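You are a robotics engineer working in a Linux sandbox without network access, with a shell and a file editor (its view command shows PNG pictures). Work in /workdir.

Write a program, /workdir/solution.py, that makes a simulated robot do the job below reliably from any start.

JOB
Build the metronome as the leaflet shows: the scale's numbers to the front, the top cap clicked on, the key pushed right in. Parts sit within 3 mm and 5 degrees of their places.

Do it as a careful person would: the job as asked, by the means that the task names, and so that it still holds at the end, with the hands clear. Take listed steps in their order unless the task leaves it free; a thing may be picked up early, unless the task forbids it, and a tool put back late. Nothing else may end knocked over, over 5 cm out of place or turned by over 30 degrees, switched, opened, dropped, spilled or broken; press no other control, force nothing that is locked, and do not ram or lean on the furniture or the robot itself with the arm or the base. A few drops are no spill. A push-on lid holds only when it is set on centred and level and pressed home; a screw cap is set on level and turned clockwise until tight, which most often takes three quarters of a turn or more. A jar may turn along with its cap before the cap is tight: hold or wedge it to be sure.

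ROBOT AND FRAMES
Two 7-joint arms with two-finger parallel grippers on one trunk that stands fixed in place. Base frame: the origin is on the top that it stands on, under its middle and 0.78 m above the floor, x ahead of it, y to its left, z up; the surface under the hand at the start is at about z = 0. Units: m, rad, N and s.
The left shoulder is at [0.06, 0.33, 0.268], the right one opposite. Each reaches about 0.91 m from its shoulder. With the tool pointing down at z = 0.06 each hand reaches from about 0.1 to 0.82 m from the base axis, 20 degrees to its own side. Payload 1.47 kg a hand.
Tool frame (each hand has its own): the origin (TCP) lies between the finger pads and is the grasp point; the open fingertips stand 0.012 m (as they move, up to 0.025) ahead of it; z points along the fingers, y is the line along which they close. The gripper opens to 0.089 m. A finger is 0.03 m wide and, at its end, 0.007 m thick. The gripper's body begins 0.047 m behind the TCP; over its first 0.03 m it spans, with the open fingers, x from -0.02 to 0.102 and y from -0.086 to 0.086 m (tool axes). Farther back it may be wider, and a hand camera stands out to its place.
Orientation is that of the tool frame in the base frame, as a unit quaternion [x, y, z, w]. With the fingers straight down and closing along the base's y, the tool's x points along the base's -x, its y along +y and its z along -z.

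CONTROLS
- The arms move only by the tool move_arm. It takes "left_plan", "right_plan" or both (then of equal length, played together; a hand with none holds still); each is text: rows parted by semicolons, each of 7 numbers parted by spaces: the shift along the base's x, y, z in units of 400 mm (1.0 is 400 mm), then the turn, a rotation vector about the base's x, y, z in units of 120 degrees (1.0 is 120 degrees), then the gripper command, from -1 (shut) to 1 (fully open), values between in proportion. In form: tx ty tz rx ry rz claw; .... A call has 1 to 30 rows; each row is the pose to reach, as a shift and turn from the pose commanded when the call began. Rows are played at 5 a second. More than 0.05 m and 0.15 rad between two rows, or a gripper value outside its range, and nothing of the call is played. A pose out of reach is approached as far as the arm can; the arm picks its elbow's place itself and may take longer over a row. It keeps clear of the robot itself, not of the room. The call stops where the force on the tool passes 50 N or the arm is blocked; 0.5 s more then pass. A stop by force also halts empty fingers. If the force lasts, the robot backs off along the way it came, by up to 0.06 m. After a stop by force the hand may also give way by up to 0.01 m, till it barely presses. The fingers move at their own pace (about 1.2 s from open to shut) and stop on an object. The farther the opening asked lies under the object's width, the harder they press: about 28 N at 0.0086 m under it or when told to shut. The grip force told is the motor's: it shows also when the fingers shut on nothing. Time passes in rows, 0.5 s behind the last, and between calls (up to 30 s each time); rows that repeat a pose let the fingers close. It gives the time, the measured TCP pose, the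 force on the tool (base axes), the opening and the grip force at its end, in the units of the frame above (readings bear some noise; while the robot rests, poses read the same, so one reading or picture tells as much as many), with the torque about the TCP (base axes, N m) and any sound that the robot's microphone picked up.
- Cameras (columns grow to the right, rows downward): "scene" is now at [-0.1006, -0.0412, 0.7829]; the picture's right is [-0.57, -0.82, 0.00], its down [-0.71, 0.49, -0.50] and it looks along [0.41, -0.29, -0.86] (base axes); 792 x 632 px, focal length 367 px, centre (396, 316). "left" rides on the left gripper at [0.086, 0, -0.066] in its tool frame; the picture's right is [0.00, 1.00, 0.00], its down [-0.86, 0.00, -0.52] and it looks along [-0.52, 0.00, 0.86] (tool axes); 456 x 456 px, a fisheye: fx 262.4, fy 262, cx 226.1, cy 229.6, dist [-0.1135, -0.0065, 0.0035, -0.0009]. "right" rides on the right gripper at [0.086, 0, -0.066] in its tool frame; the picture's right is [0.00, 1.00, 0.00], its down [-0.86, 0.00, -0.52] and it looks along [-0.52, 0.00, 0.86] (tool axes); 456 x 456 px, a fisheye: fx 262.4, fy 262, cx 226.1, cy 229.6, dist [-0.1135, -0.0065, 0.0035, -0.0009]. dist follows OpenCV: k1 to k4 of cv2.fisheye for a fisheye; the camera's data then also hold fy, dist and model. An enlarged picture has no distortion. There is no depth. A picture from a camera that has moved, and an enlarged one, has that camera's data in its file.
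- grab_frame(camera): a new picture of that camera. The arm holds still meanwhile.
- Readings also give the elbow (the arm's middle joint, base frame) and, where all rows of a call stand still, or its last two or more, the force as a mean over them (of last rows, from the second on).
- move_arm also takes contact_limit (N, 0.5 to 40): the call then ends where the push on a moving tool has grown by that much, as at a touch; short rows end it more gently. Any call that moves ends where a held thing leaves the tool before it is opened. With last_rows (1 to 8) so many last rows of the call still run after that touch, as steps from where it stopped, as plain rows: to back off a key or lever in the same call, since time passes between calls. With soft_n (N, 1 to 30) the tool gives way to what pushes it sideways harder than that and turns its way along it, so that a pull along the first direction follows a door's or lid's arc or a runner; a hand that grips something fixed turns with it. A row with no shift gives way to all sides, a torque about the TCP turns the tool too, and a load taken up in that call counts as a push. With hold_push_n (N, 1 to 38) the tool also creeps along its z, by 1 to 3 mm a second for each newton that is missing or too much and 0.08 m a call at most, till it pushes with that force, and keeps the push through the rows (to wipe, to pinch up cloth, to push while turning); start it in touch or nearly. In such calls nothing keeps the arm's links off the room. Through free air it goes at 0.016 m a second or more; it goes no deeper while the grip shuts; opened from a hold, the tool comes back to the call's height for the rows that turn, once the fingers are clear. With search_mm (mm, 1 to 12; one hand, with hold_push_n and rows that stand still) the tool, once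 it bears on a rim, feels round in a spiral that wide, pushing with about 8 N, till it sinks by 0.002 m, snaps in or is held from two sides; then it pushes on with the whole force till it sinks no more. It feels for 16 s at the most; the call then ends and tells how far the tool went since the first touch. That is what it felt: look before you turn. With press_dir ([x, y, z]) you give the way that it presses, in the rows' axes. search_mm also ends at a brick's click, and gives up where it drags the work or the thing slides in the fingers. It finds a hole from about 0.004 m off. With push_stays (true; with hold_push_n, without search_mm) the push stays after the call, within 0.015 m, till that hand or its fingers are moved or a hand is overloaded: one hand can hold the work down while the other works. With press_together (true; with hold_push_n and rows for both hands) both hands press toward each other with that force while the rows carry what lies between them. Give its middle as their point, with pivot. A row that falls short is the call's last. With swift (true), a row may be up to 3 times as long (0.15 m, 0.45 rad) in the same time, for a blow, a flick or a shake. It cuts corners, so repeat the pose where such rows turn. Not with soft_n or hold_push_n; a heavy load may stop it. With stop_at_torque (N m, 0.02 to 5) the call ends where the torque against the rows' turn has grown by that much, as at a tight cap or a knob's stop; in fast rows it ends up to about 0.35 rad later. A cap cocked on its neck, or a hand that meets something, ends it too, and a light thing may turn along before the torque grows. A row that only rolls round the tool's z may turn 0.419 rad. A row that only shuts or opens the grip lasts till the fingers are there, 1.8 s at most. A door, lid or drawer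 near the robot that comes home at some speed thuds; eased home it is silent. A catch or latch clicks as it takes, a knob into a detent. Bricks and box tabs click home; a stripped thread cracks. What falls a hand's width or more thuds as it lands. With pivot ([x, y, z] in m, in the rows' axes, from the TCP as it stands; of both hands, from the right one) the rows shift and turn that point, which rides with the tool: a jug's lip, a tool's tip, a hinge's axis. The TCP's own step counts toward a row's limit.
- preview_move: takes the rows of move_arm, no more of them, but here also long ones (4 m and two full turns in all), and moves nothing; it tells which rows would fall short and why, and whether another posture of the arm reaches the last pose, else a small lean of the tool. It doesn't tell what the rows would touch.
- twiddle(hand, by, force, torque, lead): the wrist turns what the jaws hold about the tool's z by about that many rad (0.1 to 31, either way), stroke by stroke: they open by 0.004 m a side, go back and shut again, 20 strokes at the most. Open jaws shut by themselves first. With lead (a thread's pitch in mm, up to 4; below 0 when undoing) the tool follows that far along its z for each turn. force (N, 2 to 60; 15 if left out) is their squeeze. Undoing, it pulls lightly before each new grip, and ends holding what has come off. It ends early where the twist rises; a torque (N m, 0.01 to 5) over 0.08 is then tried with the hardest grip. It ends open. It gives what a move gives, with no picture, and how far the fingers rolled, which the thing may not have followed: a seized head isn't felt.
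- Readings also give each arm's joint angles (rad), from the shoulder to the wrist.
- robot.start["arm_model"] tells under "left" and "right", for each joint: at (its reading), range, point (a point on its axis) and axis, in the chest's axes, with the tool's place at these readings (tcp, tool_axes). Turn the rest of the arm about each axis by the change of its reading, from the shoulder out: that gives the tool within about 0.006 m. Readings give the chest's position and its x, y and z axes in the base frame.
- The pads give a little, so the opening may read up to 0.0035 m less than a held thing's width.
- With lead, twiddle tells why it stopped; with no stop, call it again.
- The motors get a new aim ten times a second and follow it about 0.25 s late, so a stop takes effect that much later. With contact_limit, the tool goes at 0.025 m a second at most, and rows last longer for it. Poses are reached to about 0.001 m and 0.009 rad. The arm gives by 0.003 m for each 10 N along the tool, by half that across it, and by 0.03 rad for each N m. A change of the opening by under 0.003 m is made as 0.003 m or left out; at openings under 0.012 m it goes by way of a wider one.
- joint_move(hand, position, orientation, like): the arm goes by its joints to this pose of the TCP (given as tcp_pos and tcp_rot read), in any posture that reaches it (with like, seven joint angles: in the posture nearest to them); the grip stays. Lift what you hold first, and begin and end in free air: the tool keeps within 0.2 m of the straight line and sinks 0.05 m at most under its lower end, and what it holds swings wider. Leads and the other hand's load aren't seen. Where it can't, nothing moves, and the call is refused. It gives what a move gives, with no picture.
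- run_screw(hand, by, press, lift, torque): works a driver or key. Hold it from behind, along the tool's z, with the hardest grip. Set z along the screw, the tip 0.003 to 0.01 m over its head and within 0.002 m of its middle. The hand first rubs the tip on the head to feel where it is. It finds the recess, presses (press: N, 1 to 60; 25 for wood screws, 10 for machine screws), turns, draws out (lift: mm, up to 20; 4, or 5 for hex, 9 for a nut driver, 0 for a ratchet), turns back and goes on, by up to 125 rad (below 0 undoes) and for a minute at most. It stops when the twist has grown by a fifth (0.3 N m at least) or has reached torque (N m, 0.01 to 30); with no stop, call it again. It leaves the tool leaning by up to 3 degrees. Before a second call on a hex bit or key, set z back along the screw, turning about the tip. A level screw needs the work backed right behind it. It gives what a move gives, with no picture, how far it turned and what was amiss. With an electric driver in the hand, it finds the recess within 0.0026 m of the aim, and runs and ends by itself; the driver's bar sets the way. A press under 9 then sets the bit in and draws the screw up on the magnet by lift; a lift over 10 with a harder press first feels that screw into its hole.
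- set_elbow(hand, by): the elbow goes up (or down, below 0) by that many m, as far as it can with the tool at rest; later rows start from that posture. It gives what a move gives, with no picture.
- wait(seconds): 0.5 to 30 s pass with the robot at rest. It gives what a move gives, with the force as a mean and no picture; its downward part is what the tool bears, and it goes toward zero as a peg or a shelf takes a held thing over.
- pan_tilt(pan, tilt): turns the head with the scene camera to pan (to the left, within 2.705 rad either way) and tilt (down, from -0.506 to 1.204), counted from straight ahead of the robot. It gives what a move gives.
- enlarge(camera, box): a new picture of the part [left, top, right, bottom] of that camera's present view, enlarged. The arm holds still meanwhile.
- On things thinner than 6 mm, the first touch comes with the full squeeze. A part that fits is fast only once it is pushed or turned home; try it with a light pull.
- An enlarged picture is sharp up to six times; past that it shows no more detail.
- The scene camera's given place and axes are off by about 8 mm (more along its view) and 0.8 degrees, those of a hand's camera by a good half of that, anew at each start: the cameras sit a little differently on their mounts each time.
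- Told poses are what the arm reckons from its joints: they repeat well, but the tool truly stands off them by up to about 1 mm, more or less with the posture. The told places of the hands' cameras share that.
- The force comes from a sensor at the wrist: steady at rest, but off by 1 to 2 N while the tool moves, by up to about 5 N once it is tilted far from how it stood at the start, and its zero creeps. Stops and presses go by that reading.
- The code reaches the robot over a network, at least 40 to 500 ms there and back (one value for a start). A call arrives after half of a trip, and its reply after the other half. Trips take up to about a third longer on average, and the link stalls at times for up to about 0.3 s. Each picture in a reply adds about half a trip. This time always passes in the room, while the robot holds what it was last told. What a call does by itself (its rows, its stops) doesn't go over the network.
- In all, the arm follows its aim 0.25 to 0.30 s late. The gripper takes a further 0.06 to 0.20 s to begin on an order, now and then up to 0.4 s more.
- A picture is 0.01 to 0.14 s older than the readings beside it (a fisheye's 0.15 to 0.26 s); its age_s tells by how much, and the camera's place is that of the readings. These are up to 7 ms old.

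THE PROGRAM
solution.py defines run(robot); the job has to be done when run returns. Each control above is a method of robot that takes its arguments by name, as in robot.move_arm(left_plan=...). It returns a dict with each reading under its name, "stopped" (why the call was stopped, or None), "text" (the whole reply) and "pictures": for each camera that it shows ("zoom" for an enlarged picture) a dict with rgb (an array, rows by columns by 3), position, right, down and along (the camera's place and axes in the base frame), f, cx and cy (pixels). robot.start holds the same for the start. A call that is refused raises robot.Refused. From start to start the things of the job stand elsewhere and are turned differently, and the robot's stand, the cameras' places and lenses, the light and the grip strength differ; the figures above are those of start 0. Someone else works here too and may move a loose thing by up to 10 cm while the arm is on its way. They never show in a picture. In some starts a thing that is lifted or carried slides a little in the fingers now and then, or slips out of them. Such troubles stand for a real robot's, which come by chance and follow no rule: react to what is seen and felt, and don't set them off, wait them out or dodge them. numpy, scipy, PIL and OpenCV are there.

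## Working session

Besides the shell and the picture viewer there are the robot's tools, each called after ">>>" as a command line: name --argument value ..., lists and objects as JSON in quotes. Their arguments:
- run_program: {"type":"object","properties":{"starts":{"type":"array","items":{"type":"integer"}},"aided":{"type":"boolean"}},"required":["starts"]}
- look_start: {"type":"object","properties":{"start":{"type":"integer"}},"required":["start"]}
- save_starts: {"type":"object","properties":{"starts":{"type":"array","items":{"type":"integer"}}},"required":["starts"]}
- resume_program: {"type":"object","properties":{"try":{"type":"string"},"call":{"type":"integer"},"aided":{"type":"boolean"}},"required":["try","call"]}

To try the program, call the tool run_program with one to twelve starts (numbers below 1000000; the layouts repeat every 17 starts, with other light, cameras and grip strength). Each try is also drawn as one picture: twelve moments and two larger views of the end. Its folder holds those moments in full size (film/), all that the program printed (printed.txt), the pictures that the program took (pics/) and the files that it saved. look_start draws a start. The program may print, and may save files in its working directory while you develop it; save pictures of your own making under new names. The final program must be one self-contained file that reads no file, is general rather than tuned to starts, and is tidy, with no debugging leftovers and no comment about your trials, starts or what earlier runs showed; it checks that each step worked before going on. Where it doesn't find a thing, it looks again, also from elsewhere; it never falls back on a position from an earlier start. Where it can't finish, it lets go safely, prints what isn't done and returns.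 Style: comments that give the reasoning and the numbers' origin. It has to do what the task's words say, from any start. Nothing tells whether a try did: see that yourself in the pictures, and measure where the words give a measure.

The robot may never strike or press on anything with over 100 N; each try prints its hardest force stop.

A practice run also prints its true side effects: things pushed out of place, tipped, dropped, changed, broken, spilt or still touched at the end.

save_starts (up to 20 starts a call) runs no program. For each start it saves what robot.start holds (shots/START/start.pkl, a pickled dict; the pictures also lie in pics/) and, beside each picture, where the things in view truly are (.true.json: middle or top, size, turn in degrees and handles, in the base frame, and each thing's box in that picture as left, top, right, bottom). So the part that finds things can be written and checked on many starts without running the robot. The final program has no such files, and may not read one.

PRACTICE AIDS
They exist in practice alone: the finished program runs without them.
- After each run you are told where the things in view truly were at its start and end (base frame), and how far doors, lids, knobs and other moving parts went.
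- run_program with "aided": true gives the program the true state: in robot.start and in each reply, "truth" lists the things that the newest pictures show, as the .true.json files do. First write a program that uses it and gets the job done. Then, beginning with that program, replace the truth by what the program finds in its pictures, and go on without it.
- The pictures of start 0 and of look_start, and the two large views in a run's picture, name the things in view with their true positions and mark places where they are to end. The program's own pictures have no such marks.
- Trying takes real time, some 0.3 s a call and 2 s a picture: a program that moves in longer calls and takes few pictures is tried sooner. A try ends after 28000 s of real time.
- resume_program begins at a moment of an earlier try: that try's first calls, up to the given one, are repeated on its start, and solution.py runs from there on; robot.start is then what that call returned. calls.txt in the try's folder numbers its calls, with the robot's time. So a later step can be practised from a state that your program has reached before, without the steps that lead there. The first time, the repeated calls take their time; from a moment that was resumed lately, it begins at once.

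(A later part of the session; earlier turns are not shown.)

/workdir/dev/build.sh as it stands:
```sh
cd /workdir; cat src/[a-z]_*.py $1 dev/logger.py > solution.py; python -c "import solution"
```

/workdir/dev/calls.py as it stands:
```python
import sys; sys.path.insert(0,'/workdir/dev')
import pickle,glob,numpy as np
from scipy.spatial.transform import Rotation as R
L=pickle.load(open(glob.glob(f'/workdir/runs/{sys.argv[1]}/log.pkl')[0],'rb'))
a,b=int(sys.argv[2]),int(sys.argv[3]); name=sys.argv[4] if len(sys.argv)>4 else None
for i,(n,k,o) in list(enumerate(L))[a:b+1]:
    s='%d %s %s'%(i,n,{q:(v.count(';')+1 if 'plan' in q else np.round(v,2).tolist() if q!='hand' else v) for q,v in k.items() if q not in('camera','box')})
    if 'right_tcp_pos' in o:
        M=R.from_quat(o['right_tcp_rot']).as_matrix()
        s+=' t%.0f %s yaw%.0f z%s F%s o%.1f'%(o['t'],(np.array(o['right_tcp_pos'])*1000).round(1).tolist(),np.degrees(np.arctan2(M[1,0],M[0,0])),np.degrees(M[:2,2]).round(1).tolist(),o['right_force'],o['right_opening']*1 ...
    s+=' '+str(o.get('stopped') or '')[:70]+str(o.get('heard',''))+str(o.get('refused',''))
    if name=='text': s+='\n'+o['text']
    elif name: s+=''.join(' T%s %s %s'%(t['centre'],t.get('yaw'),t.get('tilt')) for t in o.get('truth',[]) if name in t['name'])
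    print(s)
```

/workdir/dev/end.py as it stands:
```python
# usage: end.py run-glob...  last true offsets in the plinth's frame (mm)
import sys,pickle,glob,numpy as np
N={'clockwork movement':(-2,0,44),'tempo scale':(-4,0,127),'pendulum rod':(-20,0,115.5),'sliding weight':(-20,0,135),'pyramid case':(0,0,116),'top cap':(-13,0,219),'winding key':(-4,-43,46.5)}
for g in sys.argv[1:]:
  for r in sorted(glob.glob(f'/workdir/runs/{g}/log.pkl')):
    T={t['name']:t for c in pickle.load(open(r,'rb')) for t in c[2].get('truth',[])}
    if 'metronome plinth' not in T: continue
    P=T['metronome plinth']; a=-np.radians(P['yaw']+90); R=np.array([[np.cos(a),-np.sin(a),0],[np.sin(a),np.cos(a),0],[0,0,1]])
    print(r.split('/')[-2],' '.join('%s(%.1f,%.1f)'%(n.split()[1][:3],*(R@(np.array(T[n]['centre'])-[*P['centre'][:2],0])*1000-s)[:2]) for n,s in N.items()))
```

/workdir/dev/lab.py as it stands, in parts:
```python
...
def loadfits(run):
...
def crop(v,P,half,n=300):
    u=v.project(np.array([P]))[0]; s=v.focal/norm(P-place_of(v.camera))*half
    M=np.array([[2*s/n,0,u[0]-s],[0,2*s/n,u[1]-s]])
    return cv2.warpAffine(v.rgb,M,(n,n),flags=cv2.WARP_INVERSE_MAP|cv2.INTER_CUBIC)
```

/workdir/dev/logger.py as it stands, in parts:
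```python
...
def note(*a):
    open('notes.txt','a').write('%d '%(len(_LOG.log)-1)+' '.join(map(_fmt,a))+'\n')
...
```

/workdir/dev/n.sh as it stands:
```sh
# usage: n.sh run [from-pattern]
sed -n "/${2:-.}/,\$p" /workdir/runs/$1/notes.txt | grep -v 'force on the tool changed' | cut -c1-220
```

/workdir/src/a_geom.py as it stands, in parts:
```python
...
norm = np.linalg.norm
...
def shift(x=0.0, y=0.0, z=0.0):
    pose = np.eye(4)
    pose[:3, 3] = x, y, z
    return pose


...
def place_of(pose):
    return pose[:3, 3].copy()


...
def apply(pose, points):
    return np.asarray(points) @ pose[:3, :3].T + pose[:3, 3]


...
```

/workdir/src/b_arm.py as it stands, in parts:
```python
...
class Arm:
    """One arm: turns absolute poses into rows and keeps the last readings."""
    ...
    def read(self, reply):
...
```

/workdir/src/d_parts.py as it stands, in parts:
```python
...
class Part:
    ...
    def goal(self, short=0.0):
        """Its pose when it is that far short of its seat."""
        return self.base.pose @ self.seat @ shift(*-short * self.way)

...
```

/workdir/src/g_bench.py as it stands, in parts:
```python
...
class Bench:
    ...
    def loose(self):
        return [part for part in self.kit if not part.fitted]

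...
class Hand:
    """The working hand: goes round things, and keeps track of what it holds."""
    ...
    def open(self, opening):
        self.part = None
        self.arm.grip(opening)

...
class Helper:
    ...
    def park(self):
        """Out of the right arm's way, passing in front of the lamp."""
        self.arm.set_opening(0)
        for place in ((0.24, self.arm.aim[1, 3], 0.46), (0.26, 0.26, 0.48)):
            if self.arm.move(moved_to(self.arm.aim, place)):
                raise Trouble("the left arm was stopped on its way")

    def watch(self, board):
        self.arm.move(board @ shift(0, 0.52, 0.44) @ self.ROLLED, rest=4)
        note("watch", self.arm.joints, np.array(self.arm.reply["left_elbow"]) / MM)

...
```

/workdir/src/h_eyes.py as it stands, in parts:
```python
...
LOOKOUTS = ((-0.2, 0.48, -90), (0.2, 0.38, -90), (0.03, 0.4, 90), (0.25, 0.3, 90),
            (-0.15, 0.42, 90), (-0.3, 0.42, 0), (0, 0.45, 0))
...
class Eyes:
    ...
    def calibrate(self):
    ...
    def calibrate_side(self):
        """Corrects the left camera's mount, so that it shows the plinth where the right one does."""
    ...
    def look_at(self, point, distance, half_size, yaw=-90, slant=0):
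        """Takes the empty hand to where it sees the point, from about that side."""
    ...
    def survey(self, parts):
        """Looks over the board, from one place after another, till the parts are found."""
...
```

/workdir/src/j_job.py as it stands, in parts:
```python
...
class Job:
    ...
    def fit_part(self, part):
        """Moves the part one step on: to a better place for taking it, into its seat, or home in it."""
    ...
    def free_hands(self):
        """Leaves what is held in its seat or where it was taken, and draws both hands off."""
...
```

>>> run_program --starts '[26,27,32,33]' --aided true

```text
start 26: the program ran to its end; ended at 829 s after 365 calls; force stops 0; side effects: none; picture: runs/030_start26/film.png
truly, at the start (base frame, m): clockwork movement middle [0.256, -0.204, 0.028], turned -174.0 degrees; tempo scale middle [0.309, -0.175, 0.083], turned -90.0 degrees; pendulum rod middle [0.302, -0.103, 0.086], turned -90.0 degrees; sliding weight middle [0.197, -0.015, 0.016], turned 99.0 degrees; pyramid case middle [0.272, -0.485, 0.1], turned -96.0 degrees; winding key middle [0.212, -0.601, 0.022], turned -90.0 degrees; top cap middle [0.297, -0.595, 0.022], turned -90.0 degrees; mug middle [0.588, -0.119, 0.588], turned -95.0 degrees; rechargeable battery middle [0.576, 0.157, 0.547], turned -87.0 degrees; desk calculator seven button middle [0.559, -0.268, 0.561], slid to -0.0 (shut 0.0, open 0.003); desk calculator eight button middle [0.585, -0.265, 0.561], slid to -0.0 (shut 0.0, open 0.003); desk calculator four button middle [0.562, -0.294, 0.561], slid to -0.0 (shut 0.0, open 0.003); desk calculator middle [0.6, -0.282, 0.549], turned 5.0 degrees; desk calculator nine button middle [0.611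, -0.263, 0.561], slid to -0.0 (shut 0.0, open 0.003); desk calculator five button middle [0.588, -0.291, 0.561], slid to -0.0 (shut 0.0, open 0.003); desk calculator one button middle [0.564, -0.32, 0.561], slid to -0.0 (shut 0.0, open 0.003)
truly, at the end (base frame, m): clockwork movement middle [0.257, -0.309, 0.044], turned -91.0 degrees; tempo scale middle [0.256, -0.309, 0.127], turned -91.0 degrees; pendulum rod middle [0.239, -0.311, 0.115], turned -105.0 degrees; sliding weight middle [0.239, -0.311, 0.135], turned 45.0 degrees; pyramid case middle [0.259, -0.309, 0.116], turned -90.0 degrees; winding key middle [0.177, -0.609, 0.011], turned -50.0 degrees; top cap middle [0.246, -0.309, 0.219], turned -89.0 degrees; rechargeable battery middle [0.576, 0.157, 0.547], turned -87.0 degrees; battery tester middle [0.584, 0.068, 0.563], turned 12.0 degrees; battery tester contact spring middle [0.569, 0.036, 0.574], slid to -0.0 (shut 0.0, open 0.002); cell phone middle [0.589, 0.045, 0.545], turned -71.0 degrees; metronome plinth middle [0.259, -0.31, 0.023], turned -90.0 degrees; leaflet middle [0.45, -0.31, 0.154], turned -90.0 degrees; project board middle [0.259, -0.31, 0.019], turned -90.0 degrees; battery tester test button middle [0.608, 0.053, 0.576], slid to -0.0 (shut 0.0, open 0.003); desk calculator seven button middle [0.559, -0.268, 0.561], slid to -0.0 (shut 0.0, open 0.003)
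truly, parts that move: desk calculator seven button slides from 0 (shut) to 3 (open) mm: -0 at the start, -0 to -0 on the way, -0 at the end; desk calculator eight button slides from 0 (shut) to 3 (open) mm: -0 at the start, -0 to -0 on the way, -0 at the end; desk calculator four button slides from 0 (shut) to 3 (open) mm: -0 at the start, -0 to -0 on the way, -0 at the end; desk calculator nine button slides from 0 (shut) to 3 (open) mm: -0 at the start, -0 to -0 on the way, -0 at the end; desk calculator five button slides from 0 (shut) to 3 (open) mm: -0 at the start, -0 to -0 on the way, -0 at the end; desk calculator one button slides from 0 (shut) to 3 (open) mm: -0 at the start, -0 to -0 on the way, -0 at the end; ultrasonic cleaner start button slides from 0 (shut) to 3 (open) mm: -0 at the start, -0 to -0 on the way, -0 at the end; ultrasonic cleaner lid turns from 0 (shut) to 100 (open) degrees: -0 at the start, -0 to -0 on the way, -0 at the end
Trying again: the movement slipped out of the fingers.
Trying again: the key slipped out of the fingers.
Trying again: the key is not to be seen.
Trying again: the key is not to be seen.
Trying again: the key is not to be seen.
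Trying again: the key is not to be seen.
Trying again: the key is not to be seen.
Trying again: the key is not to be seen.
Stopped: the key is not to be seen. Not fitted: key.

start 27: the program ran to its end; ended at 791 s after 359 calls; force stops 0; side effects: none; picture: runs/030_start27/film.png
truly, at the start (base frame, m): clockwork movement middle [0.22, -0.185, 0.028], turned -82.0 degrees; tempo scale middle [0.309, -0.175, 0.083], turned -90.0 degrees; pendulum rod middle [0.302, -0.103, 0.086], turned -90.0 degrees; sliding weight middle [0.197, -0.021, 0.016], turned -98.0 degrees; pyramid case middle [0.27, -0.439, 0.1], turned 91.0 degrees; winding key middle [0.211, -0.601, 0.022], turned -90.0 degrees; top cap middle [0.278, -0.591, 0.022], turned 126.0 degrees; cell phone middle [0.589, 0.029, 0.545], turned -78.0 degrees; mug middle [0.588, -0.119, 0.588], turned -95.0 degrees; battery tester middle [0.587, 0.052, 0.563], turned 5.0 degrees; desk calculator seven button middle [0.549, -0.255, 0.561], slid to -0.0 (shut 0.0, open 0.003); desk calculator four button middle [0.55, -0.281, 0.561], slid to -0.0 (shut 0.0, open 0.003); desk calculator eight button middle [0.575, -0.254, 0.561], slid to -0.0 (shut 0.0, open 0.003); rechargeable battery middle [0.582, 0.161, 0.547], turned -75.0 degrees; silver bangle middle [0.28, -0.82, 0.006], turned 0.0 degrees; desk calculator five button middle [0.576, -0.28, 0.561], slid to -0.0 (shut 0.0, open 0.003)
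truly, at the end (base frame, m): clockwork movement middle [0.258, -0.309, 0.044], turned -92.0 degrees; tempo scale middle [0.256, -0.309, 0.127], turned -92.0 degrees; pendulum rod middle [0.24, -0.311, 0.115], turned 178.0 degrees; sliding weight middle [0.24, -0.311, 0.135], turned -159.0 degrees; pyramid case middle [0.259, -0.31, 0.116], turned -90.0 degrees; winding key middle [0.219, -0.565, 0.027], turned -90.0 degrees; top cap middle [0.247, -0.31, 0.219], turned 90.0 degrees; rechargeable battery middle [0.536, 0.233, 0.547], turned -63.0 degrees; rechargeable battery middle [0.582, 0.161, 0.547], turned -75.0 degrees; battery tester middle [0.587, 0.052, 0.563], turned 5.0 degrees; cell phone middle [0.589, 0.029, 0.545], turned -78.0 degrees; leaflet middle [0.45, -0.31, 0.154], turned -90.0 degrees; metronome plinth middle [0.26, -0.31, 0.023], turned -90.0 degrees; desk calculator one button middle [0.55, -0.307, 0.561], slid to -0.0 (shut 0.0, open 0.003); desk calculator four button middle [0.55, -0.281, 0.561], slid to -0.0 (shut 0.0, open 0.003); desk calculator clear button middle [0.551, -0.333, 0.561], slid to -0.0 (shut 0.0, open 0.003)
truly, parts that move: desk calculator seven button slides from 0 (shut) to 3 (open) mm: -0 at the start, -0 to -0 on the way, -0 at the end; desk calculator four button slides from 0 (shut) to 3 (open) mm: -0 at the start, -0 to -0 on the way, -0 at the end; desk calculator eight button slides from 0 (shut) to 3 (open) mm: -0 at the start, -0 to -0 on the way, -0 at the end; desk calculator five button slides from 0 (shut) to 3 (open) mm: -0 at the start, -0 to -0 on the way, -0 at the end; desk calculator one button slides from 0 (shut) to 3 (open) mm: -0 at the start, -0 to -0 on the way, -0 at the end; ultrasonic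 cleaner start button slides from 0 (shut) to 3 (open) mm: -0 at the start, -0 to -0 on the way, -0 at the end; ultrasonic cleaner lid turns from 0 (shut) to 100 (open) degrees: -0 at the start, -0 to -0 on the way, -0 at the end; desk calculator clear button slides from 0 (shut) to 3 (open) mm: -0 at the start, -0 to -0 on the way, -0 at the end
Trying again: the rod slipped out of the fingers.
Trying again: the key slipped out of the fingers.
Trying again: the key is not to be seen.
Trying again: the key is not to be seen.
Trying again: the key is not to be seen.
Trying again: the key is not to be seen.
Trying again: the key is not to be seen.
Trying again: the key is not to be seen.
Stopped: the key is not to be seen. Not fitted: key.

start 32: the program ran to its end; ended at 641 s after 280 calls; force stops 0; side effects: none; picture: runs/030_start32/film.png
truly, at the start (base frame, m): clockwork movement middle [0.258, -0.047, 0.028], turned -159.0 degrees; tempo scale middle [0.309, -0.175, 0.083], turned -90.0 degrees; pendulum rod middle [0.302, -0.103, 0.086], turned -90.0 degrees; sliding weight middle [0.264, -0.199, 0.016], turned -72.0 degrees; pyramid case middle [0.265, -0.463, 0.1], turned 80.0 degrees; winding key middle [0.212, -0.601, 0.022], turned -90.0 degrees; top cap middle [0.297, -0.595, 0.022], turned -90.0 degrees; cell phone middle [0.587, 0.013, 0.545], turned -77.0 degrees; battery tester middle [0.585, 0.037, 0.563], turned 5.0 degrees; mug middle [0.588, -0.119, 0.588], turned -95.0 degrees; desk calculator seven button middle [0.546, -0.265, 0.561], slid to -0.0 (shut 0.0, open 0.003); desk calculator eight button middle [0.572, -0.26, 0.561], slid to -0.0 (shut 0.0, open 0.003); desk calculator four button middle [0.551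, -0.29, 0.561], slid to -0.0 (shut 0.0, open 0.003); silver bangle middle [0.28, -0.82, 0.006], turned 0.0 degrees; desk calculator nine button middle [0.597, -0.255, 0.561], slid to -0.0 (shut 0.0, open 0.003); desk calculator middle [0.588, -0.275, 0.549], turned 11.0 degrees
truly, at the end (base frame, m): clockwork movement middle [0.257, -0.309, 0.044], turned -92.0 degrees; tempo scale middle [0.256, -0.309, 0.127], turned -92.0 degrees; pendulum rod middle [0.239, -0.31, 0.115], turned -107.0 degrees; sliding weight middle [0.239, -0.31, 0.135], turned -98.0 degrees; pyramid case middle [0.258, -0.31, 0.116], turned -90.0 degrees; winding key middle [0.254, -0.352, 0.047], turned -91.0 degrees; top cap middle [0.246, -0.31, 0.219], turned -90.0 degrees; ultrasonic cleaner lid middle [0.497, -0.66, 0.124], turned to -0.0 degrees (shut 0.0, open 100.0); ultrasonic cleaner start button middle [0.407, -0.72, 0.048], slid to -0.0 (shut 0.0, open 0.003); ultrasonic cleaner middle [0.478, -0.66, 0.06], turned -90.0 degrees; leaflet middle [0.45, -0.31, 0.154], turned -90.0 degrees; metronome plinth middle [0.259, -0.31, 0.023], turned -90.0 degrees; project board middle [0.259, -0.31, 0.019], turned -90.0 degrees; battery tester middle [0.585, 0.037, 0.563], turned 5.0 degrees; silver bangle middle [0.28, -0.82, 0.006], turned 0.0 degrees; cell phone middle [0.587, 0.013, 0.545], turned -77.0 degrees
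truly, parts that move: desk calculator seven button slides from 0 (shut) to 3 (open) mm: -0 at the start, -0 to -0 on the way, -0 at the end; desk calculator eight button slides from 0 (shut) to 3 (open) mm: -0 at the start, -0 to -0 on the way, -0 at the end; desk calculator four button slides from 0 (shut) to 3 (open) mm: -0 at the start, -0 to -0 on the way, -0 at the end; desk calculator nine button slides from 0 (shut) to 3 (open) mm: -0 at the start, -0 to -0 on the way, -0 at the end; ultrasonic cleaner start button slides from 0 (shut) to 3 (open) mm: -0 at the start, -0 to -0 on the way, -0 at the end; ultrasonic cleaner lid turns from 0 (shut) to 100 (open) degrees: -0 at the start, -0 to -0 on the way, -0 at the end; desk calculator one button slides from 0 (shut) to 3 (open) mm: -0 at the start, -0 to -0 on the way, -0 at the end; desk calculator clear button slides from 0 (shut) to 3 (open) mm: -0 at the start, -0 to -0 on the way, -0 at the end
The metronome is built.

start 33: the program ran to its end; ended at 668 s after 315 calls; force stops 0; side effects: none; picture: runs/030_start33/film.png
truly, at the start (base frame, m): clockwork movement middle [0.259, -0.253, 0.028], turned -87.0 degrees; tempo scale middle [0.309, -0.225, 0.083], turned -90.0 degrees; pendulum rod middle [0.302, -0.153, 0.086], turned -90.0 degrees; sliding weight middle [0.278, -0.072, 0.016], turned 61.0 degrees; pyramid case middle [0.232, -0.541, 0.1], turned 174.0 degrees; winding key middle [0.211, -0.651, 0.022], turned -90.0 degrees; top cap middle [0.296, -0.645, 0.022], turned -90.0 degrees; mug middle [0.588, -0.169, 0.588], turned -95.0 degrees; rechargeable battery middle [0.602, 0.126, 0.547], turned -91.0 degrees; desk calculator seven button middle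 [0.555, -0.319, 0.561], slid to -0.0 (shut 0.0, open 0.003); desk calculator eight button middle [0.581, -0.318, 0.561], slid to -0.0 (shut 0.0, open 0.003); desk calculator four button middle [0.555, -0.345, 0.561], slid to -0.0 (shut 0.0, open 0.003); bench lamp middle [0.501, -0.04, 0.228], turned -90.0 degrees; desk calculator middle [0.594, -0.336, 0.549], turned 1.0 degrees; desk calculator nine button middle [0.607, -0.318, 0.561], slid to -0.0 (shut 0.0, open 0.003); desk calculator five button middle [0.581, -0.344, 0.561], slid to -0.0 (shut 0.0, open 0.003)
truly, at the end (base frame, m): clockwork movement middle [0.258, -0.358, 0.044], turned -92.0 degrees; tempo scale middle [0.256, -0.358, 0.127], turned -92.0 degrees; pendulum rod middle [0.24, -0.36, 0.115], turned -106.0 degrees; sliding weight middle [0.239, -0.36, 0.135], turned 20.0 degrees; pyramid case middle [0.259, -0.358, 0.116], turned -90.0 degrees; winding key middle [0.255, -0.402, 0.046], turned -91.0 degrees; top cap middle [0.246, -0.358, 0.219], turned -90.0 degrees; ultrasonic cleaner lid middle [0.497, -0.71, 0.124], turned to -0.0 degrees (shut 0.0, open 100.0); ultrasonic cleaner start button middle [0.407, -0.77, 0.048], slid to -0.0 (shut 0.0, open 0.003); rechargeable battery middle [0.602, 0.126, 0.547], turned -91.0 degrees; ultrasonic cleaner middle [0.478, -0.71, 0.06], turned -90.0 degrees; leaflet middle [0.45, -0.36, 0.154], turned -90.0 degrees; metronome plinth middle [0.26, -0.359, 0.023], turned -90.0 degrees; project board middle [0.259, -0.36, 0.019], turned -90.0 degrees; silver bangle middle [0.28, -0.87, 0.006], turned 0.0 degrees; battery tester middle [0.594, -0.01, 0.563], turned -3.0 degrees
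truly, parts that move: desk calculator seven button slides from 0 (shut) to 3 (open) mm: -0 at the start, -0 to -0 on the way, -0 at the end; desk calculator eight button slides from 0 (shut) to 3 (open) mm: -0 at the start, -0 to -0 on the way, -0 at the end; desk calculator four button slides from 0 (shut) to 3 (open) mm: -0 at the start, -0 to -0 on the way, -0 at the end; desk calculator nine button slides from 0 (shut) to 3 (open) mm: -0 at the start, -0 to -0 on the way, -0 at the end; desk calculator five button slides from 0 (shut) to 3 (open) mm: -0 at the start, -0 to -0 on the way, -0 at the end; ultrasonic cleaner lid turns from 0 (shut) to 100 (open) degrees: -0 at the start, -0 to -0 on the way, -0 at the end; ultrasonic cleaner start button slides from 0 (shut) to 3 (open) mm: -0 at the start, -0 to -0 on the way, -0 at the end; desk calculator one button slides from 0 (shut) to 3 (open) mm: -0 at the start, -0 to -0 on the way, -0 at the end
Trying again: the movement is not where it was.
The metronome is built.
```

```bash
cd /workdir; for s in 26 27 32 33; do echo "--- $s"; sh dev/n.sh 030_start$s '== key' | grep -v '^[0-9]* back' | head -24; done; sh dev/n.sh 030_start27 '== rod' | head -24;  sh dev/n.sh 030_start33 | head -30; python dev/end.py '030*'
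```

```text
--- 26
253 == key 0 False False
255 see key [1.8 -1.0 -0.0 0.2 0.8 -0.2] 0.61
258 see key [-0.1 -0.2 0.0 0.3 2.0 0.0] 0.56
260 stop stopped in row 11 (right hand): the held thing left the tool; the commanded pose is now the measured one
260 TROUBLE the key slipped out of the fingers
265 likely key [-4.9 -38.6 39.2 -0.2 -0.4 -0.3] 0.12
265 likely key [-48.9 -299.5 14.1 0.1 0.0 -0.1] 0.20
270 likely plinth [-0.3 0.8 0.1 -0.0 0.1 0.1] 0.56
270 find plinth [-0.3 0.8 0.1 -0.0 0.1 0.1] 1.00
270 likely key [-4.0 -42.0 39.2 -0.0 0.9 0.5] 0.06
274 likely key [-3.7 -41.1 39.2 -0.1 -0.4 0.8] 0.13
274 likely key [-48.8 -295.9 14.1 -0.0 0.1 0.3] 0.19
276 likely key [-48.8 -291.2 14.0 -0.0 -0.1 -0.4] 0.20
278 likely key [-4.4 -39.6 39.2 -0.1 0.1 0.1] 0.11
278 TROUBLE the key is not to be seen
282 likely key [-4.5 -40.1 39.2 -0.2 -0.0 -0.0] 0.16
282 likely key [-48.8 -299.3 14.1 0.1 0.1 -0.3] 0.21
287 likely plinth [-0.5 1.1 0.1 -0.0 0.1 0.1] 0.56
287 find plinth [-0.5 1.1 0.1 -0.0 0.1 0.1] 1.00
287 likely key [-4.6 -41.0 39.1 -0.0 0.2 0.1] 0.04
291 likely key [-4.7 -41.4 39.1 0.0 0.1 -0.1] 0.12
291 likely key [-48.9 -296.2 14.1 -0.0 0.2 -0.2] 0.21
293 likely key [-48.9 -290.9 14.0 -0.0 -0.1 -0.3] 0.23
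295 likely key [-4.5 -40.2 39.1 -0.1 0.4 0.1] 0.16
--- 27
237 == key 0 False False
239 see key [1.5 -2.5 0.0 0.1 -2.5 0.8] 0.69
242 see key [-0.4 -0.3 0.0 0.1 -2.3 -0.5] 0.62
245 held key [0.6 0.1 0.4 0.3 -0.1 -0.1] 0.53 0.55
250 stop stopped in row 5 (right hand): the held thing left the tool; the commanded pose is now the measured one
250 TROUBLE the key slipped out of the fingers
259 likely key [-4.6 -41.7 39.1 -0.1 0.2 0.1] 0.18
259 likely key [-49.2 -287.2 14.0 -0.1 -1.9 -0.8] 0.14
264 likely plinth [0.4 0.6 0.1 0.1 0.1 -0.0] 0.73
264 find plinth [0.4 0.6 0.1 0.1 0.1 -0.0] 1.00
264 likely key [-3.6 -42.8 39.1 0.1 0.2 0.0] 0.02
268 likely key [-3.6 -38.4 39.1 -0.2 0.2 0.0] 0.16
268 likely key [-48.6 -290.3 14.0 -0.0 -1.7 -0.7] 0.13
270 likely key [-49.1 -292.7 14.0 -0.1 -1.1 -0.2] 0.21
272 likely key [-3.7 -41.4 39.1 0.0 0.1 -0.0] 0.17
272 TROUBLE the key is not to be seen
276 likely key [-3.7 -38.2 39.1 -0.0 0.1 -0.0] 0.14
276 likely key [-49.3 -287.4 14.0 -0.1 -1.9 -0.9] 0.15
281 likely plinth [0.3 0.6 0.1 0.1 0.1 -0.0] 0.73
281 find plinth [0.3 0.6 0.1 0.1 0.1 -0.0] 1.00
281 likely key [-3.8 -41.3 39.1 0.1 0.1 -0.0] 0.03
285 likely key [-3.7 -34.4 39.2 0.0 0.2 0.1] 0.17
285 likely key [-48.9 -294.1 14.0 -0.0 -0.6 -0.3] 0.13
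287 likely key [-49.0 -293.0 14.0 -0.1 -1.4 -0.2] 0.23
--- 32
218 == key 0 False False
220 see key [2.0 -0.3 0.0 0.1 -1.2 1.0] 0.64
223 see key [0.2 -0.1 0.0 0.1 -0.9 0.6] 0.60
226 held key [0.2 0.0 0.1 0.2 0.2 -0.5] 0.70 0.64
233 held key [0.3 0.0 0.2 0.0 -0.2 0.5] 0.56 0.51
233 base plinth [1.1 1.5 0.0 0.0 0.0 -0.0] 0.75
236 sag 0.47 0.00 True
239 left 11.29 force [1.1 1.3 -0.4] at [-0.6 -11.3 -0.0 0.1 0.3 0.1]
263 press 11.6:1 11.4:3 10.3:5 9.4:6 7.9:6 6.5:5 5.2:6 3.7:6 2.2:5 0.9:7 0.8:8 0.8:12 0.6:13 0.5:9 0.5:6 0.5:2 force [1.5 -2.3 2.2] True [-0.3 -0.5 -0.4 0.3 -0.1 -0.1]
274 check plinth [-0.3 2.5 -0.0 0.1 0.1 0.1] 0.67
274 proud [-0.2 -0.8 0.4 3.1 1.1 -2.5] 0.56
274 check key [-0.3 -0.7 -0.2 0.3 1.1 -2.2] 0.52
274 off key [-0.3 -0.7]
278 window [-0.3 -0.4] 0.34
--- 33
243 == key 0 False False
245 see key [1.5 -1.0 -0.0 -0.1 -0.3 0.4] 0.66
248 see key [0.2 0.2 0.0 0.2 0.0 0.2] 0.59
251 held key [0.3 -0.6 0.0 0.1 -0.0 0.1] 0.70 0.67
258 held key [0.2 -0.0 0.4 0.3 0.1 -0.3] 0.61 0.59
258 base plinth [0.6 0.9 0.0 0.0 0.0 0.1] 0.75
261 sag 0.73 0.00 True
264 left 14.12 force [0.0 0.3 -0.2] at [0.1 -14.1 -0.2 0.0 -0.1 0.2]
298 press 13.9:3 13.7:5 13.2:6 12.1:7 11.6:8 10.5:9 9.6:10 8.6:12 7.6:12 6.0:12 4.4:11 3.1:12 1.9:12 0.4:12 0.4:14 0.3:16 0.2:17 -0.2:20 -0.5:16 -0.5:12 -0.4:9 -0.3:6 -0.3:2 force [1.9 -1.8 2.4] True [-0.4 0.3 -1.1 0.3 -
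309 check plinth [0.9 2.9 0.1 -0.1 0.3 -0.1] 0.59
309 proud [-1.5 -0.9 0.3 2.9 -1.1 -1.0] 0.51
309 check key [-1.4 -0.7 -0.3 0.4 -0.8 -1.1] 0.48
309 off key [-1.5 -0.7]
313 window [-0.6 -1.9] 0.37
86 == rod 0 False False
88 see rod [0.3 -0.4 -0.0 -0.2 -0.1 0.0] 0.75
91 see rod [0.3 -0.2 0.0 0.0 -0.2 -0.0] 0.70
93 stop stopped in row 11 (right hand): the held thing left the tool; the commanded pose is now the measured one
93 TROUBLE the rod slipped out of the fingers
97 find case [10.3 -129.1 0.0 0.1 -0.0 -178.9] 0.81
97 likely key [-49.4 -288.3 14.0 -0.0 2.0 -0.9] 0.60
97 find key [-49.4 -288.3 14.0 -0.0 2.0 -0.9] 1.00
97 find cap [18.6 -280.9 0.1 -0.0 -0.0 126.7] 0.69
100 likely rod [41.9 204.7 -0.0 -0.2 1.9 0.0] 0.64
100 find rod [41.9 204.7 -0.0 -0.2 1.9 0.0] 1.00
100 find weight [-62.0 289.1 -0.1 -0.0 -0.0 8.0] 0.67
103 likely plinth [-0.1 -0.0 0.0 0.1 0.1 -0.1] 0.62
103 find plinth [-0.1 -0.0 0.0 0.1 0.1 -0.1] 1.00
103 == rod 0 False False
105 see rod [-0.2 -0.3 0.0 -0.0 -0.1 -0.0] 0.71
108 see rod [0.1 -0.2 0.0 -0.1 -0.1 0.0] 0.61
112 held rod [-0.3 0.2 0.5 0.1 0.4 -0.0] 0.66 0.66
116 held rod [-0.0 0.3 -0.3 0.1 -0.1 0.0] 0.62 0.62
116 base movement [-0.4 -0.4 0.0 -0.0 -0.0 0.1] 0.68
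119 left 0.45 force [-0.1 -0.3 0.7] at [0.4 -0.0 0.5 -0.0 0.1 -0.2]
123 press 0.5:3 0.4:7 0.4:3 0.4:1 force [0.0 -0.4 0.8] True [0.2 -0.2 0.4 -0.1 0.1 -0.2]
125 held rod [-0.6 0.1 -0.5 0.0 0.3 0.0] 0.70 0.70
127 settle [0.6 -0.3 -0.2 0.1 -0.1 -0.2] [-0.7 0.1 0.0]
16 board [258.8 -359.8 8.2 0.0 0.0 0.1] miss 0.64 [60.7 68.5 59.4 64.5 59.0 72.2]
17 watch [0.9 -1.0 -0.3 2.3 0.2 1.4 -2.4] [-56.9 521.0 464.1]
18 side [-0.7 -5.5 -9.6 0.2 0.2 -0.2] 0.57
20 find case [-27.7 -180.6 -0.3 0.1 -0.2 -95.9] 0.76
20 likely key [-49.4 -290.3 14.0 -0.0 2.2 -0.6] 0.62
20 find key [-49.4 -290.3 14.0 -0.0 2.2 -0.6] 1.00
20 likely movement [-3.4 0.4 16.0 -0.0 -0.0 0.3] 0.12
20 find cap [36.7 -284.8 -0.2 -0.0 -0.0 -0.4] 0.69
23 likely rod [42.1 205.1 -0.0 -1.6 0.8 -0.0] 0.56
23 find rod [42.1 205.1 -0.0 -1.6 0.8 -0.0] 1.00
24 likely scale [47.1 134.3 -0.0 -0.3 1.9 -1.1] 0.64
24 find scale [47.1 134.3 -0.0 -0.3 1.9 -1.1] 1.00
24 find movement [-0.2 106.7 -0.1 -0.0 -0.0 2.4] 0.59
24 find weight [18.7 286.9 -0.2 -0.0 -0.0 -0.1] 0.67
24 == movement 28 False False
26 see movement [-4.7 2.9 0.1 -0.0 -0.0 7.8] 0.28
26 TROUBLE the movement is not where it was
30 find case [-27.3 -180.8 -0.3 0.2 -0.2 -95.9] 0.76
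30 likely key [-48.9 -290.2 14.0 -0.0 2.1 -0.6] 0.61
30 find key [-48.9 -290.2 14.0 -0.0 2.1 -0.6] 1.00
30 likely movement [-2.6 0.4 16.0 0.0 -0.0 -0.0] 0.13
30 find cap [37.2 -285.2 -0.1 -0.0 -0.0 0.1] 0.71
33 likely rod [42.3 204.9 -0.0 -1.7 0.8 0.0] 0.57
33 find rod [42.3 204.9 -0.0 -1.7 0.8 0.0] 1.00
34 likely scale [47.2 134.4 -0.0 -0.3 1.8 -1.1] 0.65
34 find scale [47.2 134.4 -0.0 -0.3 1.8 -1.1] 1.00
34 find movement [4.8 161.0 -0.2 0.0 -0.0 13.2] 0.59
34 find weight [19.1 287.2 -0.2 -0.0 -0.0 -0.2] 0.61
37 likely plinth [-0.3 -0.1 0.0 0.0 0.1 -0.1] 0.56
37 find plinth [-0.3 -0.1 0.0 0.0 0.1 -0.1] 1.00
030_start26 mov(-0.0,1.0) sca(1.0,1.0) rod(-0.0,-1.0) wei(-0.0,-1.0) cas(0.0,1.0) cap(-0.0,1.0) key(-78.0,-256.0)
030_start27 mov(-0.0,1.0) sca(-0.0,1.0) rod(-0.0,-1.0) wei(-0.0,-1.0) cas(-1.0,0.0) cap(-0.0,0.0) key(-37.0,-212.0)
030_start32 mov(-0.0,1.0) sca(1.0,1.0) rod(-0.0,0.0) wei(-0.0,0.0) cas(-1.0,0.0) cap(-0.0,0.0) key(-1.0,1.0)
030_start33 mov(-0.0,1.0) sca(-0.0,1.0) rod(-0.0,-1.0) wei(-1.0,-1.0) cas(-1.0,1.0) cap(-1.0,1.0) key(-1.0,-0.0)
```

```bash
cd /workdir; cat > /tmp/v.py <<'E'
exec(open('/workdir/dev/lab.py').read())
ims=[]
for run,P,calls in (('030_start26',(0.177,-0.609,0.011),(265,274,276)),('030_start27',(0.219,-0.565,0.027),(259,268,270))):
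    V={v.call:v for f in loadfits(run) for v in f['views']}
    ims.append(np.hstack([crop(V[c],np.array(P),0.07,400) for c in calls]))
cv2.imwrite('/tmp/m.png',np.vstack(ims)[...,::-1])
E
python /tmp/v.py; python dev/calls.py 030_start26 258 262 text | cut -c1-400; python dev/calls.py 030_start27 242 251 | cut -c1-300
```

```text
258 enlarge {} 
2.19 times; it has an f, cx and cy of its own
259 move_arm {'right_plan': 3} t551 [212.9, -643.3, 39.8] yaw87 z[-1.7, 40.7] F[0.1, -0.3, 0.1] o4.1 
t: 551.4
left_tcp_pos: [0.2581, 0.2094, 0.4483]
left_tcp_rot: [0.0, 0.954, -0.3, 0.001]
left_force: [-0.2, 0.0, 0.3]
left_mean force: [-0.3, 0.03, 0.23]
left_wrist_torque: [0.05, -0.03, 0.05]
left_opening: 0.0
left_grip_force: 22.6
left_joint angles: [0.86, -1.073, -0.394, 2.274, 0.145, 1.541, -2.52]
left_elbow: [-0.0778, 0.5209, 0.4501]
right_tcp_pos: [0.2129, -0.6433, 0.0398]
right_tcp_rot: [0.661, 0.644, 0.257, -0.287]
right_force: [0.1, -0.3, 0.1]
right_mean force: [0.22, -0.18, 0.16]
right_wrist_torque: [0.0, 0.03, 0.01]
right_opening: 0.0041
right_grip_force: 25.8
right_joint angles: [0.763, -1.696, -1.574, 1.874, -0.97, 1.976, -1.881]
right_elbow: [-0.1142, -0.5689, 0.231]
right joints allow a turn about the tool's z of: [5.76, -1.222]
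chest position: [0.0, -0.0, 0.2678]
chest axes: [[1.0, 0.0, 0.0], [0.0, 1.0, 0.0], [0.0, 0.0, 1.0]]
head pan, tilt: [-0.578, 1.031]
260 move_arm {'right_plan': 12} t554 [217.3, -643.4, 94.3] yaw87 z[-1.7, 40.7] F[0.5, -0.6, -0.4] o0.0 stopped in row 11 (right hand): the held thing left the tool; the comm
t: 553.9
left_tcp_pos: [0.2581, 0.2095, 0.4483]
left_tcp_rot: [0.0, 0.954, -0.3, 0.001]
left_force: [-0.3, 0.0, 0.2]
left_wrist_torque: [0.04, -0.03, 0.05]
left_opening: 0.0
left_grip_force: 22.6
left_joint angles: [0.86, -1.073, -0.394, 2.274, 0.145, 1.541, -2.52]
left_elbow: [-0.0778, 0.5209, 0.4501]
right_tcp_pos: [0.2173, -0.6434, 0.0943]
right_tcp_rot: [0.661, 0.644, 0.257, -0.287]
right_force: [0.5, -0.6, -0.4]
right_wrist_torque: [0.09, 0.07, 0.04]
right_opening: 0.0
right_grip_force: 22.6
right_joint angles: [0.784, -1.627, -1.489, 1.864, -0.86, 2.016, -1.833]
right_elbow: [-0.111, -0.574, 0.2559]
right joints allow a turn about the tool's z of: [5.76, -1.396]
chest position: [0.0, -0.0, 0.2678]
chest axes: [[1.0, 0.0, 0.0], [0.0, 1.0, 0.0], [0.0, 0.0, 1.0]]
head pan, tilt: [-0.578, 1.031]
stopped in row 11 (right hand): the held thing left the tool; the commanded pose is now the measured one
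261 move_arm {'right_plan': 3} t556 [217.4, -643.4, 94.4] yaw87 z[-1.7, 40.7] F[0.2, -0.1, -0.1] o19.9 
t: 555.8
left_tcp_pos: [0.2581, 0.2095, 0.4483]
left_tcp_rot: [0.0, 0.954, -0.3, 0.001]
left_force: [-0.3, 0.0, 0.2]
left_mean force: [-0.32, 0.05, 0.23]
left_wrist_torque: [0.05, -0.04, 0.06]
left_opening: 0.0
left_grip_force: 22.2
left_joint angles: [0.86, -1.073, -0.394, 2.274, 0.145, 1.541, -2.52]
left_elbow: [-0.0778, 0.5209, 0.4501]
right_tcp_pos: [0.2174, -0.6434, 0.0944]
right_tcp_rot: [0.661, 0.644, 0.257, -0.287]
right_force: [0.2, -0.1, -0.1]
right_mean force: [0.23, -0.24, -0.09]
right_wrist_torque: [-0.01, 0.04, 0.02]
right_opening: 0.0199
right_grip_force: 0.2
right_joint angles: [0.784, -1.627, -1.491, 1.864, -0.859, 2.016, -1.833]
right_elbow: [-0.11, -0.5741, 0.2558]
right joints allow a turn about the tool's z of: [5.76, -1.396]
chest position: [0.0, -0.0, 0.2678]
chest axes: [[1.0, 0.0, 0.0], [0.0, 1.0, 0.0], [0.0, 0.0, 1.0]]
head pan, tilt: [-0.578, 1.031]
262 move_arm {'right_plan': 6, 'contact_limit': 8} t558 [217.5, -643.4, 124.8] yaw87 z[-1.7, 40.7] F[0.2, -0.2, 0.0] o19.9 
t: 557.6
left_tcp_pos: [0.2581, 0.2095, 0.4483]
left_tcp_rot: [0.0, 0.954, -0.3, 0.001]
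left_force: [-0.4, -0.1, 0.1]
left_wrist_torque: [0.05, -0.04, 0.06]
left_opening: 0.0
left_grip_force: 22.7
left_joint angles: [0.86, -1.073, -0.394, 2.274, 0.145, 1.541, -2.52]
left_elbow: [-0.0778, 0.5209, 0.4501]
right_tcp_pos: [0.2175, -0.6434, 0.1248]
right_tcp_rot: [0.661, 0.644, 0.257, -0.287]
right_force: [0.2, -0.2, 0.0]
right_wrist_torque: [0.01, 0.05, 0.01]
right_opening: 0.0199
right_grip_force: 0.1
right_joint angles: [0.791, -1.587, -1.443, 1.85, -0.799, 2.04, -1.81]
right_elbow: [-0.109, -0.575, 0.2701]
right joints allow a turn about the tool's z of: [5.76, -1.396]
chest position: [0.0, -0.0, 0.2678]
chest axes: [[1.0, 0.0, 0.0], [0.0, 1.0, 0.0], [0.0, 0.0, 1.0]]
head pan, tilt: [-0.578, 1.031]
242 enlarge {} 
243 move_arm {'right_plan': 3} t508 [211.8, -642.7, 40.5] yaw90 z[0.4, 40.4] F[-0.7, 0.8, 0.0] o4.0 
244 move_arm {'right_plan': 12} t511 [208.4, -643.3, 95.2] yaw90 z[0.4, 40.4] F[-0.9, 0.6, -0.2] o4.0 
245 enlarge {} 
246 move_arm {'left_plan': 10} t514 [208.4, -643.3, 95.2] yaw90 z[0.4, 40.4] F[-0.9, 0.5, -0.3] o4.0 
247 move_arm {'left_plan': 16} t518 [208.4, -643.3, 95.1] yaw90 z[0.4, 40.4] F[-0.8, 0.4, -0.2] o4.0 
248 move_arm {'left_plan': 7} t520 [208.4, -643.3, 95.1] yaw90 z[0.4, 40.4] F[-0.8, 0.5, -0.2] o4.0 
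249 move_arm {'left_plan': 29, 'contact_limit': 2.5} t526 [208.4, -643.3, 95.1] yaw90 z[0.4, 40.4] F[-0.7, 0.5, -0.2] o4.0 stopped in row 23 (left hand): the force on the tool changed by as muc
250 move_arm {'right_plan': 11} t527 [231.6, -549.5, 81.0] yaw89 z[-0.8, 40.3] F[-0.1, 1.0, 0.2] o0.0 stopped in row 5 (right hand): the held thing left the tool; the comma
251 move_arm {'right_plan': 3} t529 [231.5, -549.1, 80.7] yaw89 z[-0.8, 40.3] F[-0.9, 0.7, 0.0] o20.0 
```

View /tmp/m.png

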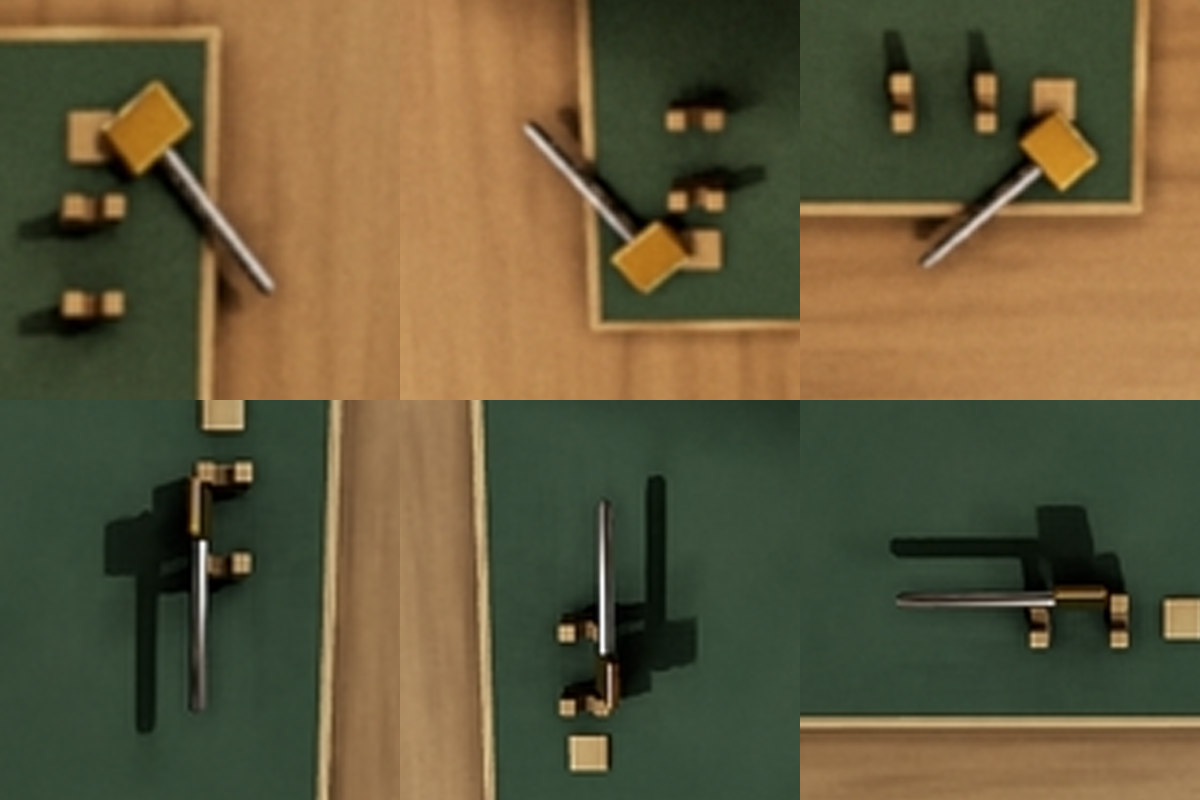

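```bash
cd /workdir; cp -r src src_030; cat > dev/x_drop.py <<'E'

# ---- practice only: opens the fingers on the way, to stand for a slip
_play=Arm.play; DROP={'left':None}
def _dropplay(s,poses,**o):
    poses=list(poses)
    if s.side=='right' and DROP['left'] is not None and not o:
        at=s.aim
        for i,p in enumerate(poses):
            DROP['left']-=norm(place_of(p)-place_of(at)); at=p
            if DROP['left']<0:
                DROP['left']=None; _play(s,poses[:i+1]); w=s.opening; note('DROP',s.pose)
                s.asked=w+0.006; _play(s,(poses[i+1:]+poses[-1:]*2)[:2]); _play(s,[shift(z=0.03)@s.aim,shift(z=0.06)@s.aim][:2*(w>0.01)]+[])
                s.asked=0; _play(s,[s.aim]*3); return 'the held thing left the tool'
    return _play(s,poses,**o)
Arm.play=_dropplay
E
cat > dev/x_stat.py <<'E'
NAMES={'movement':'clockwork movement','weight':'sliding weight','case':'pyramid case','cap':'top cap','scale':'tempo scale','rod':'pendulum rod','key':'winding key'}
def run(robot):
    j=Job(robot); b=j.bench; rng=np.random.default_rng(int(abs(robot.start['pictures']['right']['f'])*1000))
    j.helper.park(); j.eyes.calibrate(); j.helper.watch(b.board); j.eyes.calibrate_side(); j.eyes.survey(b.loose())
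    def over():
        return [j.eyes.look_at(apply(b.board,(-0.02,y,0)),d,0.5*d,yaw).call for y,d,yaw in LOOKOUTS[:3]]
    note('BEFORE',*over())
    for p in b.kit[1:]:
        real=p.name=='movement' or p.name=='case' and rng.random()<0.6
        c=Hand.close_on
        def cl(s,*a):
            c(s,*a); DROP['left']=None if real else rng.uniform(0.04,{'scale':0.17,'key':0.17,'rod':0.25}.get(p.name,0.33))
        Hand.close_on=cl
        for _ in range(2):
            try: j.fit_part(p); break
            except Trouble as t:
                note('TROUBLE',t); DROP['left']=None
                try:
                    j.free_hands()
                    if 'slipped' in str(t):
                        n=len(_LOG.log); calls=over(); T={t['name']:t for c_ in _LOG.log[n:] for t in c_[2].get('truth',[])}.get(NAMES[p.name])
                        note('FELL',p.name,*calls,T and T['centre'],T and T['yaw']); break
                    j.eyes.survey([p])
                except Trouble as t: note('TROUBLE2',t)
            if p.pose is None: break
        Hand.close_on=c; p.fitted=True; p.pose=p.goal()
E
cat dev/x_drop.py dev/x_stat.py > /tmp/x.py; sh dev/build.sh /tmp/x.py; python - <<'E'
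import pickle
L=pickle.load(open('/workdir/runs/030_start26/log.pkl','rb'))
for c in L[262:280]:
    print(c[0],[t for t in c[2].get('truth',[]) if t['name']=='winding key'])
E
```

```text
move_arm [{'name': 'winding key', 'centre': [0.177, -0.609, 0.011], 'size': [0.072, 0.005, 0.024], 'yaw': -50.0, 'tilt': 95, 'foot_top_z': [0.006, 0.015]}]
move_arm [{'name': 'winding key', 'centre': [0.177, -0.609, 0.011], 'size': [0.072, 0.005, 0.024], 'yaw': -50.0, 'tilt': 95, 'foot_top_z': [0.006, 0.015]}]
move_arm [{'name': 'winding key', 'centre': [0.177, -0.609, 0.011], 'size': [0.072, 0.005, 0.024], 'yaw': -50.0, 'tilt': 95, 'foot_top_z': [0.006, 0.015]}]
enlarge [{'name': 'winding key', 'centre': [0.177, -0.609, 0.011], 'size': [0.072, 0.005, 0.024], 'yaw': -50.0, 'tilt': 95, 'foot_top_z': [0.006, 0.015]}]
move_arm [{'name': 'winding key', 'centre': [0.177, -0.609, 0.011], 'size': [0.072, 0.005, 0.024], 'yaw': -50.0, 'tilt': 95, 'foot_top_z': [0.006, 0.015]}]
enlarge [{'name': 'winding key', 'centre': [0.177, -0.609, 0.011], 'size': [0.072, 0.005, 0.024], 'yaw': -50.0, 'tilt': 95, 'foot_top_z': [0.006, 0.015]}]
move_arm [{'name': 'winding key', 'centre': [0.177, -0.609, 0.011], 'size': [0.072, 0.005, 0.024], 'yaw': -50.0, 'tilt': 95, 'foot_top_z': [0.006, 0.015]}]
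move_arm [{'name': 'winding key', 'centre': [0.177, -0.609, 0.011], 'size': [0.072, 0.005, 0.024], 'yaw': -50.0, 'tilt': 95, 'foot_top_z': [0.006, 0.015]}]
enlarge [{'name': 'winding key', 'centre': [0.177, -0.609, 0.011], 'size': [0.072, 0.005, 0.024], 'yaw': -50.0, 'tilt': 95, 'foot_top_z': [0.006, 0.015]}]
move_arm [{'name': 'winding key', 'centre': [0.177, -0.609, 0.011], 'size': [0.072, 0.005, 0.024], 'yaw': -50.0, 'tilt': 95, 'foot_top_z': [0.006, 0.015]}]
enlarge [{'name': 'winding key', 'centre': [0.177, -0.609, 0.011], 'size': [0.072, 0.005, 0.024], 'yaw': -50.0, 'tilt': 95, 'foot_top_z': [0.006, 0.015]}]
move_arm [{'name': 'winding key', 'centre': [0.177, -0.609, 0.011], 'size': [0.072, 0.005, 0.024], 'yaw': -50.0, 'tilt': 95, 'foot_top_z': [0.006, 0.015]}]
enlarge [{'name': 'winding key', 'centre': [0.177, -0.609, 0.011], 'size': [0.072, 0.005, 0.024], 'yaw': -50.0, 'tilt': 95, 'foot_top_z': [0.006, 0.015]}]
move_arm [{'name': 'winding key', 'centre': [0.177, -0.609, 0.011], 'size': [0.072, 0.005, 0.024], 'yaw': -50.0, 'tilt': 95, 'foot_top_z': [0.006, 0.015]}]
enlarge [{'name': 'winding key', 'centre': [0.177, -0.609, 0.011], 'size': [0.072, 0.005, 0.024], 'yaw': -50.0, 'tilt': 95, 'foot_top_z': [0.006, 0.015]}]
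move_arm [{'name': 'winding key', 'centre': [0.177, -0.609, 0.011], 'size': [0.072, 0.005, 0.024], 'yaw': -50.0, 'tilt': 95, 'foot_top_z': [0.006, 0.015]}]
enlarge [{'name': 'winding key', 'centre': [0.177, -0.609, 0.011], 'size': [0.072, 0.005, 0.024], 'yaw': -50.0, 'tilt': 95, 'foot_top_z': [0.006, 0.015]}]
move_arm [{'name': 'winding key', 'centre': [0.177, -0.609, 0.011], 'size': [0.072, 0.005, 0.024], 'yaw': -50.0, 'tilt': 95, 'foot_top_z': [0.006, 0.015]}]
```

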